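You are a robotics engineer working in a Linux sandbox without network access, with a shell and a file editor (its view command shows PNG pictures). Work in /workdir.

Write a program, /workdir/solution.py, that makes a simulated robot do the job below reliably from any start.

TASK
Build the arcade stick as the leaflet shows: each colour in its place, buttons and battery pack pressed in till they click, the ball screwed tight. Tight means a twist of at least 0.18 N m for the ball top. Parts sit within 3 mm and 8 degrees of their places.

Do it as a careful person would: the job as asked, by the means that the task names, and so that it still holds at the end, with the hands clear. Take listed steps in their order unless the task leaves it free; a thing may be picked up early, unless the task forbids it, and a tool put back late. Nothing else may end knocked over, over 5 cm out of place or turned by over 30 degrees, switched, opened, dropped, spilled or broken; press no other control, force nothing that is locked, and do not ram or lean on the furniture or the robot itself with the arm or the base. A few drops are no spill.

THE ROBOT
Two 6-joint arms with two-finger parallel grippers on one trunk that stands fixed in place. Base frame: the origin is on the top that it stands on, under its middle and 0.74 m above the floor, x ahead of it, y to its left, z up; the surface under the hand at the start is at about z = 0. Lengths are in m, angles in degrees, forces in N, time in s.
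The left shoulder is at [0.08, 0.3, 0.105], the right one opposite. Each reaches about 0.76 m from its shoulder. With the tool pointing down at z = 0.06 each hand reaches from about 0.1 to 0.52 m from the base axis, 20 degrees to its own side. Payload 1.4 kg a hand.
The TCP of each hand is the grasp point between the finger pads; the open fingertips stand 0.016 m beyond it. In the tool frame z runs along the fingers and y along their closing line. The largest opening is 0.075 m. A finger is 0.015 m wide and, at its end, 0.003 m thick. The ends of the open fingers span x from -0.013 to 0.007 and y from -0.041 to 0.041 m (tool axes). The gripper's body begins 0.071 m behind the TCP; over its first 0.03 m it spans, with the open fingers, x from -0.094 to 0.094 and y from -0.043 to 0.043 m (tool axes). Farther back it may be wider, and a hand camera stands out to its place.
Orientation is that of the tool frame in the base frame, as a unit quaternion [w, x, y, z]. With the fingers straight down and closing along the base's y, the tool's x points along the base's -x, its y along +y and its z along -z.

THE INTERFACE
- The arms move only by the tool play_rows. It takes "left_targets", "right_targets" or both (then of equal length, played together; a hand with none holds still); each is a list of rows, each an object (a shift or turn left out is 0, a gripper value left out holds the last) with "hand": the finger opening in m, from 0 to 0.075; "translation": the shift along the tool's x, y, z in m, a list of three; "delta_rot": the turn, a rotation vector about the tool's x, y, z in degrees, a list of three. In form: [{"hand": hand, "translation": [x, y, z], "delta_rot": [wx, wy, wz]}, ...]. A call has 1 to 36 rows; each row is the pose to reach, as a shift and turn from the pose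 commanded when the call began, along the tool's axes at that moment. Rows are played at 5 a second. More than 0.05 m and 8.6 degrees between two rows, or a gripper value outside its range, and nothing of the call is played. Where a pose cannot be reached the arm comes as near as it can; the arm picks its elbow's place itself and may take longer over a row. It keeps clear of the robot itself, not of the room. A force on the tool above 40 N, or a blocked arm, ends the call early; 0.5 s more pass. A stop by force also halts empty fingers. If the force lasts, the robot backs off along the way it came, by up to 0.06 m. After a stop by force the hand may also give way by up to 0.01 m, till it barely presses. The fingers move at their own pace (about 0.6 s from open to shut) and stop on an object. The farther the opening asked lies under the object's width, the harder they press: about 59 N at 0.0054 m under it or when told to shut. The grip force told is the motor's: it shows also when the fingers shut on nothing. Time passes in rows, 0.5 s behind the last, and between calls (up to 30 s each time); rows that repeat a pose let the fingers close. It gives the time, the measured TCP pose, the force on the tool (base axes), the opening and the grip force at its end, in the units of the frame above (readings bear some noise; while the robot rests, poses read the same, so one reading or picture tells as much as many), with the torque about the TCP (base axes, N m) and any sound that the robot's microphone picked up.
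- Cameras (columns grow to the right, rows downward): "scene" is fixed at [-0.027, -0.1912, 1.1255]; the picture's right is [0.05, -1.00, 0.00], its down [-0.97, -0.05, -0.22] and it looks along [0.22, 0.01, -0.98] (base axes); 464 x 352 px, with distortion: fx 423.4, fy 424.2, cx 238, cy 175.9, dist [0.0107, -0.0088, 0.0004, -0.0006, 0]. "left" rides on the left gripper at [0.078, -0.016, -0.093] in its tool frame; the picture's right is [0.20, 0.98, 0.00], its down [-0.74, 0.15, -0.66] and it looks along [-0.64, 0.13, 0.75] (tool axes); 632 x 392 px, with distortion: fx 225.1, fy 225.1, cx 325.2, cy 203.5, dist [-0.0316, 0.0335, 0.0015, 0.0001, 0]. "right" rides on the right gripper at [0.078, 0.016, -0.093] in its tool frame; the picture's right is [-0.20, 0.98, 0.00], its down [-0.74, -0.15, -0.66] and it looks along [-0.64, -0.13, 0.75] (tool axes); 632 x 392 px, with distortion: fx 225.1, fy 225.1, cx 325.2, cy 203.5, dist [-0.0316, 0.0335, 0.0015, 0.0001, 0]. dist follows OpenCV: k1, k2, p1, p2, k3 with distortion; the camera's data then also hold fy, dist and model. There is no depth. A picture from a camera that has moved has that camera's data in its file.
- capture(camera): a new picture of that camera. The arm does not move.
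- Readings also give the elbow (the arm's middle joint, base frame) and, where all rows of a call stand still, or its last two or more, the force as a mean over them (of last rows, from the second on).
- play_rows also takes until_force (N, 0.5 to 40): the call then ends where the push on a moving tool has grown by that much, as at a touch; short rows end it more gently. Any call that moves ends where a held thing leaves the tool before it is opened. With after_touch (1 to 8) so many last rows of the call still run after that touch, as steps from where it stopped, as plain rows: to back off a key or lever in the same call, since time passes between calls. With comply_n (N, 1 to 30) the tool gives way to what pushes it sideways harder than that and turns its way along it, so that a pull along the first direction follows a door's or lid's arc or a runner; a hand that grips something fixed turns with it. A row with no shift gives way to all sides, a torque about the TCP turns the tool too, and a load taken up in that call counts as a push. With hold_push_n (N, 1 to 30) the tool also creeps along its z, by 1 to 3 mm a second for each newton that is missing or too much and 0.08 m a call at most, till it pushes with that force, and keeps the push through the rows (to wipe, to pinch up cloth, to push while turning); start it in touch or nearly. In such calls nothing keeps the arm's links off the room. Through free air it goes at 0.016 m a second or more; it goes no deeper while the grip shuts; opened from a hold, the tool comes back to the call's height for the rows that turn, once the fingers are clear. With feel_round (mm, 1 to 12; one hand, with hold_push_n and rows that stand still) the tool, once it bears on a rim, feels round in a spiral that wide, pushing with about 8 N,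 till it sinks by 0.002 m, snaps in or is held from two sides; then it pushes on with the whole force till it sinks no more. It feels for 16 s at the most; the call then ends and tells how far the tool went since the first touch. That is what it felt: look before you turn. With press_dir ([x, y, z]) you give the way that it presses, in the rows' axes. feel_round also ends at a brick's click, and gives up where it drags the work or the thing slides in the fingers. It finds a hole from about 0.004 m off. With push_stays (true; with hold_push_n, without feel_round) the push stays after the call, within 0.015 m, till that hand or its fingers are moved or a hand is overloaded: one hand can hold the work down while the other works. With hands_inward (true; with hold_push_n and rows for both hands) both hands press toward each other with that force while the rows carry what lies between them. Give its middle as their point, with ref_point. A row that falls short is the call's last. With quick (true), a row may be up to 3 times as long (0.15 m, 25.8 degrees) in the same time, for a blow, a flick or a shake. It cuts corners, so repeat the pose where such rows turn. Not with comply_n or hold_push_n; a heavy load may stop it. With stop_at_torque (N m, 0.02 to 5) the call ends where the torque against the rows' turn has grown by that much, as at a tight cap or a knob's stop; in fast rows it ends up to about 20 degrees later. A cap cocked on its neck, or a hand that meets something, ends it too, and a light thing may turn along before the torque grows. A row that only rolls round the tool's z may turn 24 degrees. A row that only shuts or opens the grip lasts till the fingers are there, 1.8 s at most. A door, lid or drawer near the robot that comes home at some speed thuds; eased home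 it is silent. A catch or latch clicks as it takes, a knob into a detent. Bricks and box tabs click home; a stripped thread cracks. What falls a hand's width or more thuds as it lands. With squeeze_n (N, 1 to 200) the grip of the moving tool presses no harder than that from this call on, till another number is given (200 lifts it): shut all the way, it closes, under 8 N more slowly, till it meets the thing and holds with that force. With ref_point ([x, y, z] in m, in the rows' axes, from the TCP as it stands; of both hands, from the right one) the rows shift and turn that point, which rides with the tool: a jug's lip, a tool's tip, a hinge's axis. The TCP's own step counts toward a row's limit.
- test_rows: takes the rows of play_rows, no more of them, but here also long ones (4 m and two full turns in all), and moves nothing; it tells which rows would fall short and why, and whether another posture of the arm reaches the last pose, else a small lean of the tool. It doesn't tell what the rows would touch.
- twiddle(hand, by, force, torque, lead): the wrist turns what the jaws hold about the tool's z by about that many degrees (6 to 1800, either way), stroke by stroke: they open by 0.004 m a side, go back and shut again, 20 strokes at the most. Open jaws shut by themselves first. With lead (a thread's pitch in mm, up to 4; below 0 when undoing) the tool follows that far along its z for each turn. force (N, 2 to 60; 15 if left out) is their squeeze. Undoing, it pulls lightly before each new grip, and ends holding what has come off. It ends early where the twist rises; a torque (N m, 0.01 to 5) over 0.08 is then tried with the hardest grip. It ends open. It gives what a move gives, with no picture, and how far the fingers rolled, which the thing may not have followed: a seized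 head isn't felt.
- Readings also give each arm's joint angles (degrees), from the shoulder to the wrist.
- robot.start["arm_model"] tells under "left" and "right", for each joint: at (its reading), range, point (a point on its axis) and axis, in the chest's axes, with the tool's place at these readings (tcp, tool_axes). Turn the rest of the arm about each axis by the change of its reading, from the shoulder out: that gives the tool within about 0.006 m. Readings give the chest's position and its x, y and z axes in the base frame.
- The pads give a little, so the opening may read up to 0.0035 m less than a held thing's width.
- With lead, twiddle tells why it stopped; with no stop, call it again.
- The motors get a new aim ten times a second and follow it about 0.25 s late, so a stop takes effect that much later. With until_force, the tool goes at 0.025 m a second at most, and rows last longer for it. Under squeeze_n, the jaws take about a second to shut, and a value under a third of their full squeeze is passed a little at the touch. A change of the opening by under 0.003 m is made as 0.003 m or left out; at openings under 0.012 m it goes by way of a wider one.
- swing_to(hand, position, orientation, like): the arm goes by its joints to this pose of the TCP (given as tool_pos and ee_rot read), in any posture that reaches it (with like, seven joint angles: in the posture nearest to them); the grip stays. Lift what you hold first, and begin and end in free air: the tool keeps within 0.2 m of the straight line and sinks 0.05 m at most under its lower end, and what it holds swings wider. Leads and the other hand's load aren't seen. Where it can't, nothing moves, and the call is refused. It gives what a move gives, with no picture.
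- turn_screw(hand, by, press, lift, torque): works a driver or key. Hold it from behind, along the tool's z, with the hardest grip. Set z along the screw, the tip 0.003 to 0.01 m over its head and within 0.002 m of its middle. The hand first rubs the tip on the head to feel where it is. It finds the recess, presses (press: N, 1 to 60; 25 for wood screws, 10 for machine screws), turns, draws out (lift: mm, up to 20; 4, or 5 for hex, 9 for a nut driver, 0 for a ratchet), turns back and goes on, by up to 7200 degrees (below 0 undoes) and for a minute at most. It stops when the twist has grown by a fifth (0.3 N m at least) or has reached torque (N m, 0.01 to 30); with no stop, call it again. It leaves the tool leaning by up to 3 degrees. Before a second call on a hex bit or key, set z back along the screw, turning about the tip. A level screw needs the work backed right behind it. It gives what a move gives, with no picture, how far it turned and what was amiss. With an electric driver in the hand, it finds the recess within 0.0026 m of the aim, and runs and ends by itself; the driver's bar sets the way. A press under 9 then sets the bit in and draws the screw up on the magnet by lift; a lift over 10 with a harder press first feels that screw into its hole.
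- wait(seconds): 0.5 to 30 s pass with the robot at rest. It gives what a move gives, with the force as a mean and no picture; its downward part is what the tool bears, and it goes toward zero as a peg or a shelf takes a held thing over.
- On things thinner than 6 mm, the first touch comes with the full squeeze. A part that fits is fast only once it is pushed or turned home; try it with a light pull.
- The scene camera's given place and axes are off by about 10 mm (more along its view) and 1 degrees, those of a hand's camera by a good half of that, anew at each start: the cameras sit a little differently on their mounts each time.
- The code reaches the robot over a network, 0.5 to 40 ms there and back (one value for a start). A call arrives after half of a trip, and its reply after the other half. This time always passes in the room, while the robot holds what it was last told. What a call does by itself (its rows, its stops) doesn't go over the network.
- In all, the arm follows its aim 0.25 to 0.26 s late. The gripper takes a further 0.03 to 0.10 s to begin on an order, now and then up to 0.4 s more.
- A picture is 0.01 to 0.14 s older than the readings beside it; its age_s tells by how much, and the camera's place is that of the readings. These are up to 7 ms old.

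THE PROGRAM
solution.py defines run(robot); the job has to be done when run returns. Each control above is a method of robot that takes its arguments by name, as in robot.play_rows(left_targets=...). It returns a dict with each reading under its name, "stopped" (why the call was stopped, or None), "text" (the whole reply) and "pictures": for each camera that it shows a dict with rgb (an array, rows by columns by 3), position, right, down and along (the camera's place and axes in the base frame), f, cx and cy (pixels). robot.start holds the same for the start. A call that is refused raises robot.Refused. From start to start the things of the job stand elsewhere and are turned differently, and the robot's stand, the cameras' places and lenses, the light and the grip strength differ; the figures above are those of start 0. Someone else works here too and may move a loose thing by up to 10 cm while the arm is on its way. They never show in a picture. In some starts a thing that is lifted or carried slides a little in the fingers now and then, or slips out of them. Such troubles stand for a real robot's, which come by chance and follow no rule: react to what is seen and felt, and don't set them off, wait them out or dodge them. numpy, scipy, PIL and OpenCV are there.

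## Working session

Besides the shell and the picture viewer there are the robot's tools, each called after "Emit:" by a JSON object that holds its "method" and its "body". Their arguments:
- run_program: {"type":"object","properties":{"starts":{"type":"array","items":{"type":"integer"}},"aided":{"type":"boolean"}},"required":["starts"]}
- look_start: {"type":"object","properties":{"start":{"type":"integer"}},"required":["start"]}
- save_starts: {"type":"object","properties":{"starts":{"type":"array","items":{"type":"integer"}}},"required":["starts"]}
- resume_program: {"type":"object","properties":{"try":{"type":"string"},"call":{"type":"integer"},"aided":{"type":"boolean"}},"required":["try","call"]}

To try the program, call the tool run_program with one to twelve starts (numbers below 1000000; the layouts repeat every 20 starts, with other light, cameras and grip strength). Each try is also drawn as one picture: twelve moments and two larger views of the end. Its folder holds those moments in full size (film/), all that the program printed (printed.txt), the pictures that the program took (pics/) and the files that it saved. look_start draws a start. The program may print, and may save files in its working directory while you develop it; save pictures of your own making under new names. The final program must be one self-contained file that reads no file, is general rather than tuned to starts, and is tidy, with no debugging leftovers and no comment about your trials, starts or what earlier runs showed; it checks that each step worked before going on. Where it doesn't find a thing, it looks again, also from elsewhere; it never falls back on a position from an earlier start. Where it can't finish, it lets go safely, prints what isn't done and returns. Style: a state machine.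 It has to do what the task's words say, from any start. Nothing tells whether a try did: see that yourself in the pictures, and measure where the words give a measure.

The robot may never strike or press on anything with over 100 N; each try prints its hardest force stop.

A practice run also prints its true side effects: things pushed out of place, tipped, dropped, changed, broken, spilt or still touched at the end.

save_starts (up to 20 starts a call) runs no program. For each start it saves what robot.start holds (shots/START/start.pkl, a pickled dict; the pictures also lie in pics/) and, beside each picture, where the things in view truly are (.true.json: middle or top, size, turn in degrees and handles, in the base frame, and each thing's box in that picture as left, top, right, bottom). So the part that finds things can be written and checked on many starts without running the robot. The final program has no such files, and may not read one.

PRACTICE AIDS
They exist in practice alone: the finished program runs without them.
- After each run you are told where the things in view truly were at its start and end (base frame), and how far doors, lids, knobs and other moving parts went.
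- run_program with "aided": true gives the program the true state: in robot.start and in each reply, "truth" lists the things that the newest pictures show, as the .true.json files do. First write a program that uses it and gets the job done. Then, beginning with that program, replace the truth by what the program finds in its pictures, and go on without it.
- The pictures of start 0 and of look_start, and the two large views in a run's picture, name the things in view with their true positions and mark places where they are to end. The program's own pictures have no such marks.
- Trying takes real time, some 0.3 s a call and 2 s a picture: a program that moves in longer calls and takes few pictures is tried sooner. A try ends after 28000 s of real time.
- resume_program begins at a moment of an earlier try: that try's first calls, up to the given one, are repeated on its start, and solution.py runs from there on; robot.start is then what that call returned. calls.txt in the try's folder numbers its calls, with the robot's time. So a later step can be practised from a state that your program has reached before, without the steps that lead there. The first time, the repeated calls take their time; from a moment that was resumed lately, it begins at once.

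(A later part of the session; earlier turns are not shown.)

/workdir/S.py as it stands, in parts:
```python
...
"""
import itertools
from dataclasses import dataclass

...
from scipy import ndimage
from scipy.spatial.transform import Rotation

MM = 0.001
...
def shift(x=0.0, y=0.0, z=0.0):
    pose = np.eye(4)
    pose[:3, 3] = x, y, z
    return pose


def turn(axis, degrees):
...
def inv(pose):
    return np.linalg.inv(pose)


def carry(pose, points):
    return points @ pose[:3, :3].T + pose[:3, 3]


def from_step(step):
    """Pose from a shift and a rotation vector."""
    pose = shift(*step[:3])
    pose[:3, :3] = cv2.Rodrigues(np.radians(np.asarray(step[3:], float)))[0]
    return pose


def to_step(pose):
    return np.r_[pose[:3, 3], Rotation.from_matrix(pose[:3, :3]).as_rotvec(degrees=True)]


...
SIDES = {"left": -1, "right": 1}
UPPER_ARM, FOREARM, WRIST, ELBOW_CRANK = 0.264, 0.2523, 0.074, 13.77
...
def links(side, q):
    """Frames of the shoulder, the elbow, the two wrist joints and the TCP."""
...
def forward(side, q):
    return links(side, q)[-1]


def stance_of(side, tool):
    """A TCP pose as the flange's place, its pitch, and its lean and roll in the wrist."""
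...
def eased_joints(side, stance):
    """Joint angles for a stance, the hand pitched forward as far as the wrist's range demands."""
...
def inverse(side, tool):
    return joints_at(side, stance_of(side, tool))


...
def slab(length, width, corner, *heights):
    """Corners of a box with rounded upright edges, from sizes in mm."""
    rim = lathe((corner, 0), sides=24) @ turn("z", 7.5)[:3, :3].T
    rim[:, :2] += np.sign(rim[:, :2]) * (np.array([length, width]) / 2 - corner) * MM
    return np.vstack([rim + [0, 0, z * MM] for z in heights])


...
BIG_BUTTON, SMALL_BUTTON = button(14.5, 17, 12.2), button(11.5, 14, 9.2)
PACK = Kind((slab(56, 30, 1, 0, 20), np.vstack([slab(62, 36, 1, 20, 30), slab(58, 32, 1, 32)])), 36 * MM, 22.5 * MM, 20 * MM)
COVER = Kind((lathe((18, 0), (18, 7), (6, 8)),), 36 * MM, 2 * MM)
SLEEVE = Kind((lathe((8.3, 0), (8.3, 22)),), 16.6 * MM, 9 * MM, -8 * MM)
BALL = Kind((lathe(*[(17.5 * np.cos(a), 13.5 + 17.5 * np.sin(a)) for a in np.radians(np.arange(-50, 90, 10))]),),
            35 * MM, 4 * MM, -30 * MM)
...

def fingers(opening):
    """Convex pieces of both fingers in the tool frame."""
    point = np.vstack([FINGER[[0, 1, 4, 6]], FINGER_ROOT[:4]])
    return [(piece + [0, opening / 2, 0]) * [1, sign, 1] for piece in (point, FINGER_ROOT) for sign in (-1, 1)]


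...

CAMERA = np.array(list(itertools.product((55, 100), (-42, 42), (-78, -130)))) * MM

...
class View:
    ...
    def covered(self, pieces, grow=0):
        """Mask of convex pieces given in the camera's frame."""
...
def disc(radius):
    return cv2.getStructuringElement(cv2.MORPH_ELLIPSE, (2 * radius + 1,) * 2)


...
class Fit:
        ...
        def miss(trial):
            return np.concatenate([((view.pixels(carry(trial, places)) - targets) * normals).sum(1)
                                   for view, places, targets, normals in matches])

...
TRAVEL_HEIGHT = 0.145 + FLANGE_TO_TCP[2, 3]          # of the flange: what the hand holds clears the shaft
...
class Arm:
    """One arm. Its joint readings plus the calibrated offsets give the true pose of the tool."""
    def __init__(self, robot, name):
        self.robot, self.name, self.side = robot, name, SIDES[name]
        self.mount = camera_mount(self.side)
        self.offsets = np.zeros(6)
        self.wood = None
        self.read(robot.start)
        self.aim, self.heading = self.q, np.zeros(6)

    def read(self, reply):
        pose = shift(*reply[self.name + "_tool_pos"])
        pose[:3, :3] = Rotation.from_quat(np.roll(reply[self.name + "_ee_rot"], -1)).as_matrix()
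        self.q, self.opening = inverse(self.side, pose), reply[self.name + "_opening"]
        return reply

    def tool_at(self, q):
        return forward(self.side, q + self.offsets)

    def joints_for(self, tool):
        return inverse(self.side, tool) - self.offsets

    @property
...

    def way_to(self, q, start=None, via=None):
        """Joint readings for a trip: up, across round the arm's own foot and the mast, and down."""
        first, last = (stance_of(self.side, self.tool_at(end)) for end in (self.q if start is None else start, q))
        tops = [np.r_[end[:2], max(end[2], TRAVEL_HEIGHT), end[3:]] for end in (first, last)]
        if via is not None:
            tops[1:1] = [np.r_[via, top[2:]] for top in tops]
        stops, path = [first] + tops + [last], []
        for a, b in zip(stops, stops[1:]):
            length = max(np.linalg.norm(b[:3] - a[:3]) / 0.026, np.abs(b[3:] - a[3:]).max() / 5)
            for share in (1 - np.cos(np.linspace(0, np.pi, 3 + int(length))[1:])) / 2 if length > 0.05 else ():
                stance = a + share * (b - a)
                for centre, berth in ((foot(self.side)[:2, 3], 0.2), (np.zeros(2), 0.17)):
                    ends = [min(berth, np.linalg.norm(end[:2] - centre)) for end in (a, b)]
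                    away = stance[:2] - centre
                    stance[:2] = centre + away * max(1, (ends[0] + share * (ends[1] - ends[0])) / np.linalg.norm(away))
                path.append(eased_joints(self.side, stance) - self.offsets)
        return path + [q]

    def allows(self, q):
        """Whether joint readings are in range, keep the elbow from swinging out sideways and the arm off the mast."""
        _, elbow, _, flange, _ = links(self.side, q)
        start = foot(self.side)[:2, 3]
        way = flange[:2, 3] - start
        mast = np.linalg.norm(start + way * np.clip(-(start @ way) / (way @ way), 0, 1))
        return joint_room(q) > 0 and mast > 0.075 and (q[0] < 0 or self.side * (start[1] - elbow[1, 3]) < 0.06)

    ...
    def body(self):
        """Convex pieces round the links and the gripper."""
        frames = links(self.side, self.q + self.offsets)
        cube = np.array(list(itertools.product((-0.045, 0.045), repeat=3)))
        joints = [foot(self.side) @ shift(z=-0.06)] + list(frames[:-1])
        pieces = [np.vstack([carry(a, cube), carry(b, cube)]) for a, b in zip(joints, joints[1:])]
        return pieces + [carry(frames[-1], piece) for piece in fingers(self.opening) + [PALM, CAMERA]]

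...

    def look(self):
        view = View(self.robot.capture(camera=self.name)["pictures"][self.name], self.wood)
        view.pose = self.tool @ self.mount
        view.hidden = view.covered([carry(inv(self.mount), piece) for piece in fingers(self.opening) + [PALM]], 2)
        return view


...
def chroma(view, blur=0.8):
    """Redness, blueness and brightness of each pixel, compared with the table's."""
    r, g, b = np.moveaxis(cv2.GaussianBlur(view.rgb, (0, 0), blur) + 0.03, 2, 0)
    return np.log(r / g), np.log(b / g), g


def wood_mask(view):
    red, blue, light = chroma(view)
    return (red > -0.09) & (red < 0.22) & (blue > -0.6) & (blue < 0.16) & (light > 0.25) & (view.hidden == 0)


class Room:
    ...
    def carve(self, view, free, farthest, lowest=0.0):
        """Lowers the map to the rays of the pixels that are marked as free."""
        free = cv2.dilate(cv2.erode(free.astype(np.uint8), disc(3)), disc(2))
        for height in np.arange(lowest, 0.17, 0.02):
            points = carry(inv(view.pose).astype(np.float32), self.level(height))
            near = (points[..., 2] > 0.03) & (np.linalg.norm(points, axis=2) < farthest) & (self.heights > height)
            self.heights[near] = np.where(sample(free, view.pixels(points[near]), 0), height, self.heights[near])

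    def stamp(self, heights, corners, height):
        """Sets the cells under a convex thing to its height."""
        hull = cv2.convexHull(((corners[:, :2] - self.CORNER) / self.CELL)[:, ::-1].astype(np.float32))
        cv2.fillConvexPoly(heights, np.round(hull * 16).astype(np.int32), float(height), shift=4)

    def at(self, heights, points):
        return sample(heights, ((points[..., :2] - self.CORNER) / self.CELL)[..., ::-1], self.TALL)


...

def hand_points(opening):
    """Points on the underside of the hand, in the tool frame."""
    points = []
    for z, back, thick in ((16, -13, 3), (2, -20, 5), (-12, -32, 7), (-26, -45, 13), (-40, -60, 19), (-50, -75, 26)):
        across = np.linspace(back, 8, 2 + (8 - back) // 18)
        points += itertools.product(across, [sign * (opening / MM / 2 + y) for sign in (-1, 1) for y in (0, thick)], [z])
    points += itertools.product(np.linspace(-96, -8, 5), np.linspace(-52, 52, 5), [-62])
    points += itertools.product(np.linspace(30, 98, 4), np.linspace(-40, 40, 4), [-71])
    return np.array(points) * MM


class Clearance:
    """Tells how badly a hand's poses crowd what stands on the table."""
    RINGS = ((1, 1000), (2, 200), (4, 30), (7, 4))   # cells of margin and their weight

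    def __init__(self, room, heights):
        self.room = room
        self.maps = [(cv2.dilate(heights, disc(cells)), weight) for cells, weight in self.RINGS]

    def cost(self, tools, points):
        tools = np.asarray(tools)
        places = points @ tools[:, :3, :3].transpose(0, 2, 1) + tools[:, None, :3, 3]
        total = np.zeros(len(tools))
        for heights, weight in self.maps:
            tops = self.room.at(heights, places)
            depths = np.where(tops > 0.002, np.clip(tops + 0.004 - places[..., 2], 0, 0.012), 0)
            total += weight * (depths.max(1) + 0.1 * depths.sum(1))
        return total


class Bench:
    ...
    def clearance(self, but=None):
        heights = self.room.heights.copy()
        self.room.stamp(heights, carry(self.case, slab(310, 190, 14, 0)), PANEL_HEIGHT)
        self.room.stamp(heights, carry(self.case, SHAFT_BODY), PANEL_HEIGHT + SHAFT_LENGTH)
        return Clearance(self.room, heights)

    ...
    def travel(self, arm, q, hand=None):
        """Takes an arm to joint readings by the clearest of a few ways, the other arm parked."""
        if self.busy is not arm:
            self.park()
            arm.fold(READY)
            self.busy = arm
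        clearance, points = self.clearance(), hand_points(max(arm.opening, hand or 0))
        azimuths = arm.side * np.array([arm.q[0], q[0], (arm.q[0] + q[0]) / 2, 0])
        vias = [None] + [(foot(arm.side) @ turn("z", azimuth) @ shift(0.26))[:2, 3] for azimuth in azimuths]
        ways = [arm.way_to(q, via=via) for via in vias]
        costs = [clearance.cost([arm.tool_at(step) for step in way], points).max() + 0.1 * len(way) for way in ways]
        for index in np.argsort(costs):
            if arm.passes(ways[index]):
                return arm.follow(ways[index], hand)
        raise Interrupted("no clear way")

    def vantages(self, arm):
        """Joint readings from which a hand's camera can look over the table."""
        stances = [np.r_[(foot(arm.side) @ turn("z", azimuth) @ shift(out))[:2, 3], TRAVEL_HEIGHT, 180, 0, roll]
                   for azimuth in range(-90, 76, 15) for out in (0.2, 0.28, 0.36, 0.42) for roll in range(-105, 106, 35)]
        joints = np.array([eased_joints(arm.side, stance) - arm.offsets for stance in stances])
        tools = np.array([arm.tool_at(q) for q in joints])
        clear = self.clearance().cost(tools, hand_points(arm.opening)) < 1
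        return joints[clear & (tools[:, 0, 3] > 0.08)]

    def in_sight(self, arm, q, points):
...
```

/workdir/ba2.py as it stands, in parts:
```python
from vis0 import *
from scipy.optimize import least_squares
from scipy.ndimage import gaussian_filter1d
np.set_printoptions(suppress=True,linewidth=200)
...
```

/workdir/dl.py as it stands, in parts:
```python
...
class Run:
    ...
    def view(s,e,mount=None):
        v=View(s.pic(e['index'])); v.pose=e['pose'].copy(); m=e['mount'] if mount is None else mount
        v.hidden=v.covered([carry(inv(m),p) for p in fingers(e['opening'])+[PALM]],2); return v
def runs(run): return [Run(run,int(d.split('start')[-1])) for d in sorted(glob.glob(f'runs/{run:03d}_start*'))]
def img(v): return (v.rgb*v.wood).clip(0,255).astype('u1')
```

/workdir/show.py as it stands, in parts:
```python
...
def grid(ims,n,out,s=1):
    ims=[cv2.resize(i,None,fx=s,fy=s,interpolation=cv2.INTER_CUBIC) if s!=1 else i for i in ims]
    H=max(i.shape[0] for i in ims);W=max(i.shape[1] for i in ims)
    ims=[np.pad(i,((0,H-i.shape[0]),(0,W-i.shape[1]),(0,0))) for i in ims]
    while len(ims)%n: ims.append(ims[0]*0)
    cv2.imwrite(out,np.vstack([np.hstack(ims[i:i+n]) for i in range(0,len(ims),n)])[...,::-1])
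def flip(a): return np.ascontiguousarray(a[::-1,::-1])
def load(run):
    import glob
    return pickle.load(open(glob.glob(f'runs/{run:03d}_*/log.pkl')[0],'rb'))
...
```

View /workdir/v/a.png

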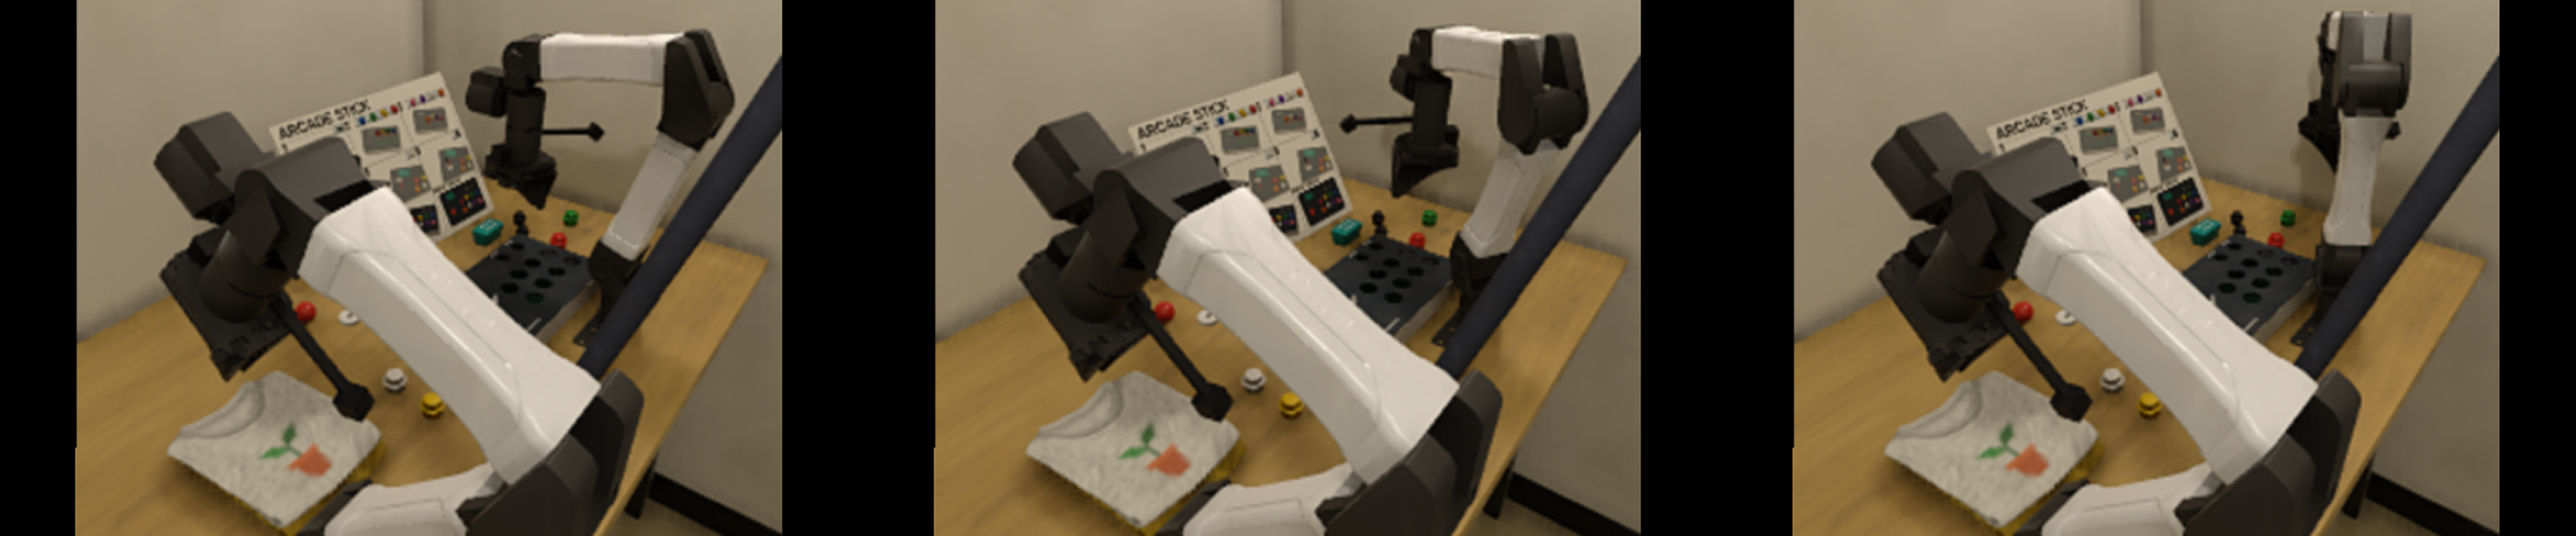

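```bash
cd /workdir && python - <<'E'
s=open('src/s4.py').read()
s=s.replace('''        self.offsets = np.zeros(6)
''','''        self.base, self.offsets = np.eye(4), np.zeros(6)
''')
s=s.replace('''        return forward(self.side, q + self.offsets)

    def joints_for(self, tool):
        return inverse(self.side, tool) - self.offsets
''','''        return self.base @ forward(self.side, q + self.offsets)

    def joints_for(self, tool):
        return inverse(self.side, inv(self.base) @ tool) - self.offsets

    def calibrate(self, sightings):
        """Fits the arm's errors to pairs of joint readings and true camera poses; returns the worst miss."""
        def misses(x):
            skew = from_step(np.r_[0, 0, 0, x[9:]]) @ self.mount
            return np.array([to_step(inv(camera) @ shift(*x[:3]) @ forward(self.side, q + x[3:9]) @ skew) for q, camera in sightings])

        usual = np.array([0.025, 0.025, 0.008, 1.5, 1, 1, 3, 2, 3, 0.5, 0.5, 0.3])
        x = usual * least_squares(lambda z: np.r_[(misses(z * usual) / ([MM] * 3 + [0.25] * 3)).ravel(), z], np.zeros(12), loss="soft_l1", f_scale=2).x
        worst = np.linalg.norm(misses(x)[:, :3], axis=1).max()
        self.base, self.offsets, self.mount = shift(*x[:3]), x[3:9], from_step(np.r_[0, 0, 0, x[9:]]) @ self.mount
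        return worst
''')
s=s.replace('''        first, last = (stance_of(self.side, self.tool_at(end)) for end in (self.q if start is None else start, q))
        tops = [np.r_[end[:2], max(end[2], TRAVEL_HEIGHT), end[3:]] for end in (first, last)]''','''        first, last = (stance_of(self.side, forward(self.side, end + self.offsets)) for end in (self.q, q))
        tops = [np.r_[end[:2], max(end[2], TRAVEL_HEIGHT - self.base[2, 3]), end[3:]] for end in (first, last)]''').replace("def way_to(self, q, start=None, via=None)","def way_to(self, q, via=None)")
s=s.replace('''        frames = links(self.side, self.q + self.offsets)
''','''        frames = self.base @ np.array(links(self.side, self.q + self.offsets))
''')
s=s.replace('''    def look(self):''','''    def underside(self, q, opening):
        """Points on the lower faces of the hand and of the wrist's motor at joint readings."""
        _, _, wrist, _, tool = links(self.side, q + self.offsets)
        return np.vstack([carry(self.base @ tool, hand_points(round(opening, 3))), carry(self.base @ wrist, WRIST_MOTOR)])

    def look(self):''')
open('src/s4.py','w').write(s)
s=open('src/s1.py').read()
s=s.replace("from scipy.spatial","from scipy.optimize import least_squares\nfrom scipy.spatial").replace("import itertools\n","import functools\nimport itertools\n")
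open('src/s1.py','w').write(s)
s=open('src/s5.py').read()
a=s.index('def hand_points'); b=s.index('class Clearance')
hp=s[a:b].replace("def hand_points","@functools.lru_cache\ndef hand_points").replace("np.linspace(-40, 40, 4)","np.linspace(-32, 32, 3)")
s=s[:a]+'''class Clearance:
    """Tells how badly points of an arm crowd what stands on the table."""
    RINGS = ((-9, 3000), (-5, 1500), (-2, 1000), (1, 1000), (2, 200), (4, 30), (7, 4))   # cells of margin and their weight

    def __init__(self, room, heights):
        self.room = room
        self.maps = [((cv2.dilate if cells > 0 else cv2.erode)(heights, disc(abs(cells))), weight) for cells, weight in self.RINGS]

    def cost(self, points):
        """A cost for each set of points; above 1 they come within a centimetre of something."""
        points = np.asarray(points)
        total = np.zeros(len(points))
        for heights, weight in self.maps:
            tops = self.room.at(heights, points)
            depths = np.where(tops > 0.002, np.clip(tops + 0.004 - points[..., 2], 0, 0.012), 0)
            total += weight * (depths.max(1) + 0.1 * depths.sum(1))
        return total

'''
s=s.replace('''    return (red > -0.09) & (red < 0.22) & (blue > -0.6) & (blue < 0.16) & (light > 0.25) & (view.hidden == 0)
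''','''    mask = (red > -0.09) & (red < 0.22) & (blue > -0.6) & (blue < 0.16) & (light > 0.25) & (view.hidden == 0)
    mask = cv2.morphologyEx(mask.astype(np.uint8), cv2.MORPH_OPEN, disc(2))
    _, labels, stats, _ = cv2.connectedComponentsWithStats(mask)
    return (stats[:, cv2.CC_STAT_AREA] > 1200)[labels] & (mask > 0)
''').replace("free = cv2.dilate(cv2.erode(free.astype(np.uint8), disc(3)), disc(2))","free = cv2.erode(free.astype(np.uint8), disc(1))")
s=s.replace('''    def stamp(''','''    def tops(self):
        """The heights, with what stands free far ahead taken to lean back, as the leaflet does."""
        tall = cv2.morphologyEx((self.heights > 0.17).astype(np.uint8), cv2.MORPH_CLOSE, disc(2))
        table = self.heights == 0
        between = np.maximum.accumulate(table, 1) & np.maximum.accumulate(table[:, ::-1], 1)[:, ::-1]
        leaning = (tall > 0) & between & (self.cells[..., 0] > 0.3)
        slope = np.minimum(0.02 + 2 * self.CELL * np.cumsum(leaning, 0), 0.28)
        return np.where(leaning, slope, self.heights).astype(np.float32)

    def stamp(''')
open('src/s5.py','w').write(s)
s=open('src/s2.py').read()
c=s[s.index('CAMERA ='):]; s=s[:s.index('CAMERA =')]
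s=s.replace('''

def fingers(''',c+'''WRIST_MOTOR = np.array(list(itertools.product((-115, -80, -45), (-38, 0, 38), (WRIST / MM + 35,)))) * MM


'''+hp+'''def fingers(''',1).replace("* MM\nCAMERA","* MM\nCAMERA")
open('src/s2.py','w').write(s)
s=open('src/s6.py').read()
s=s.replace("heights = self.room.heights.copy()","heights = self.room.tops()")
s=s.replace("clearance, points = self.clearance(), hand_points(max(arm.opening, hand or 0))","clearance, opening = self.clearance(), max(arm.opening, hand or 0)")
s=s.replace("clearance.cost([arm.tool_at(step) for step in way], points)","clearance.cost([arm.underside(step, opening) for step in way])")
s=s.replace('''        joints = np.array([eased_joints(arm.side, stance) - arm.offsets for stance in stances])
        tools = np.array([arm.tool_at(q) for q in joints])
        clear = self.clearance().cost(tools, hand_points(arm.opening)) < 1
        return joints[clear & (tools[:, 0, 3] > 0.08)]
''','''        joints = [eased_joints(arm.side, stance) - arm.offsets for stance in stances]
        joints = np.array([q for q in joints if arm.allows(q) and arm.tool_at(q)[0, 3] > 0.08])
        return joints[self.clearance().cost([arm.underside(q, arm.opening) for q in joints]) < 0.1]
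''')
open('src/s6.py','w').write(s)
E
./mk.sh src/x1.py; grep -n -B3 -A3 "^CAMERA" S.py
cat >> dl.py <<'E'
class FakeRobot:
    def __init__(s,st): s.start=pickle.load(open(f'shots/{st%20}/start.pkl','rb'))
def survey_views(r):
    """calibrated views of a run of x1, in the true frame"""
    c=r.truth[('arcade stick case',)]; case=shift(*c['centre'][:2],.048)@turn('z',c['yaw']); F={e['index']:e['fit'] for e in r.L if e['call']=='casefit'}; out=[]
    for h in SIDES:
        E=[e for e in r.looks if e['h']==h and e['index'] in F]; G=[e for e in E if F[e['index']]['hits']>150 and F[e['index']]['share']>.8]
        if len(G)<2: continue
        a=Arm(FakeRobot(r.st),h); a.mount=E[0]['mount']; a.calibrate([(e['q'],case@inv(F[e['index']]['pose'])) for e in G[:4]])
        for e in E:
            v=r.view(e); v.pose=a.tool_at(e['q'])@a.mount; v.h=h; v.e=e; out.append(v)
    return out,case
def tname(n):
    if 'arcade button' in n: return n.split()[0],BIG_BUTTON
    return {'dust cover':('white',COVER),'lever sleeve':('grey',SLEEVE),'small black button':('black',SMALL_BUTTON),'battery pack':('teal',PACK),'ball top':('red',BALL)}.get(n,(None,None))
def truths(r): return [(t['name'],*tname(t['name']),shift(*t['centre'][:2])@turn('z',t['yaw'])) for t in r.truth.values() if tname(t['name'])[0]]
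E
cat > t.py <<'E'
from dl import *
P={}; crops={}
for r in runs(9):
    V,case=survey_views(r); print(r.st,[(v.h[0],*v.wood.round().astype(int).tolist()) for v in V][::2])
    for v in V:
        ch=np.dstack(chroma(v))
        P.setdefault('wood',[]).append(ch[wood_mask(v)][::200])
        for n,col,k,T in truths(r):
            L=inv(v.pose)@T; m=v.covered([carry(L,p) for p in k.pieces])
            if np.linalg.norm(L[:3,3])>.36 or m.sum()<50 or (m&v.hidden).any() or m[0].any() or m[-1].any() or m[:,0].any() or m[:,-1].any(): continue
            if (m&v.covered([carry(inv(v.pose)@case,slab(300,180,14,0,-48))])).any(): continue
            px=ch[cv2.erode(m,disc(3))>0]
            if len(px): P.setdefault(col,[]).append(px[::max(1,len(px)//60)])
            y,x=np.nonzero(m); x,y=int(x.mean()),int(y.mean()); im=np.pad(img(v),((30,30),(30,30),(0,0))); mp=np.pad(m,30)
            cv2.drawContours(im,cv2.findContours(mp,cv2.RETR_LIST,cv2.CHAIN_APPROX_NONE)[0],-1,(0,255,255),1); crops.setdefault(n,[]).append(flip(im[y:y+60,x:x+60]))
canvas=np.zeros((900,900,3),'u1'); C=dict(wood=(150,110,60),red=(255,0,0),yellow=(255,255,0),green=(0,200,0),blue=(0,80,255),orange=(255,140,0),white=(255,255,255),purple=(160,0,255),pink=(255,130,200),teal=(0,200,200),black=(70,70,70),grey=(140,140,140))
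for c in P:
    a=np.vstack(P[c]); print(c,len(P[c]),*[np.percentile(a[:,i],[3,15,50,85,97]) for i in range(3)])
    for p in a[::max(1,len(a)//1500)]: cv2.circle(canvas,(int(450+p[0]*170),int(500-p[1]*170)),1,C[c],-1)
rows=[np.hstack((c[::max(1,len(c)//16)]+[c[0]*0]*16)[:16]) for c in crops.values()]
grid([canvas,np.vstack(rows)],2,'v/a.png')
E
python t.py
```

```text
212-FINGER_ROOT = np.array([[8, 0, -11.5], [8, 7, -11.5], [-29, 0, -11.5], [-29, 7, -11.5],
213-                        [10, -1, -58], [10, 26, -48], [10, 26, -58], [-75, 0, -62], [-75, 26, -62]]) * MM
214-PALM = np.array(list(itertools.product((-94, -8), (-58, 58), (-62, -130)))) * MM
215:CAMERA = np.array(list(itertools.product((55, 100), (-42, 42), (-78, -130)))) * MM
216-WRIST_MOTOR = np.array(list(itertools.product((-115, -80, -45), (-38, 0, 38), (WRIST / MM + 35,)))) * MM
217-
218-
100 [('l', 127, 101, 59), ('l', 121, 97, 57), ('l', 130, 105, 63), ('r', 130, 113, 70), ('r', 129, 112, 70), ('r', 125, 108, 68), ('r', 120, 104, 65), ('r', 129, 112, 70)]
103 [('l', 181, 147, 92), ('l', 175, 142, 87), ('l', 196, 161, 100), ('l', 184, 150, 92), ('l', 186, 152, 94), ('r', 153, 123, 71), ('r', 159, 127, 76), ('r', 135, 107, 62), ('r', 142, 113, 64)]
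107 [('l', 160, 126, 72), ('l', 187, 148, 85), ('r', 97, 87, 49), ('r', 97, 89, 53), ('r', 108, 99, 59), ('r', 99, 90, 51), ('r', 100, 91, 52)]
109 [('l', 123, 96, 51), ('l', 118, 92, 51), ('l', 140, 110, 59), ('l', 130, 102, 54), ('r', 116, 89, 46), ('r', 125, 96, 51), ('r', 138, 107, 58)]
111 [('l', 155, 121, 73), ('l', 162, 126, 74), ('l', 176, 137, 81), ('l', 168, 131, 75), ('l', 153, 119, 70), ('r', 160, 120, 66), ('r', 158, 119, 65), ('r', 147, 111, 62), ('r', 164, 124, 68)]
117 [('l', 149, 121, 72), ('l', 161, 131, 77), ('l', 145, 118, 71), ('l', 164, 134, 82), ('r', 173, 137, 78), ('r', 149, 117, 65), ('r', 146, 115, 64), ('r', 151, 119, 67)]
wood 94 [-0.03 -0.02  0.    0.02  0.08] [-0.27 -0.1  -0.01  0.05  0.11] [0.5  0.79 1.03 1.19 1.37]
yellow 23 [-0.05 -0.01  0.04  0.14  0.23] [-2.81 -2.25 -1.59 -0.93 -0.32] [0.37 0.54 0.92 1.33 1.56]
blue 23 [-1.17 -0.98 -0.79 -0.45 -0.04] [0.36 0.89 1.06 1.23 1.36] [0.17 0.27 0.51 0.79 1.  ]
purple 22 [0.09 0.26 0.4  0.59 0.79] [0.28 1.02 1.27 1.49 1.71] [0.12 0.19 0.35 0.56 0.82]
white 49 [-0.19 -0.18 -0.16 -0.11  0.02] [0.01 0.31 0.41 0.48 0.54] [0.52 0.82 1.32 1.64 2.  ]
red 37 [0.28 0.68 1.03 1.25 1.49] [-0.45 -0.2   0.06  0.24  0.39] [0.14 0.23 0.37 0.54 0.78]
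grey 19 [-0.21 -0.17 -0.12 -0.03  0.03] [-0.05  0.16  0.36  0.47  0.54] [0.16 0.36 0.61 0.88 1.12]
black 36 [-0.19 -0.16 -0.07  0.05  0.17] [-0.34 -0.11  0.28  0.42  0.49] [0.09 0.13 0.25 0.46 0.73]
teal 13 [-1.53 -1.42 -1.13 -0.5  -0.1 ] [-0.05  0.23  0.44  0.49  0.53] [0.29 0.59 1.02 1.22 1.4 ]
green 23 [-1.49 -1.22 -0.97 -0.62 -0.03] [-1.03 -0.74 -0.41 -0.19  0.02] [0.3  0.51 0.81 1.08 1.26]
orange 18 [0.14 0.36 0.48 0.66 0.87] [-1.92 -1.35 -0.87 -0.43 -0.06] [0.23 0.37 0.59 0.87 1.03]
pink 12 [0.15 0.26 0.34 0.47 0.72] [0.27 0.64 0.71 0.77 0.83] [0.3  0.54 0.88 1.08 1.27]
```

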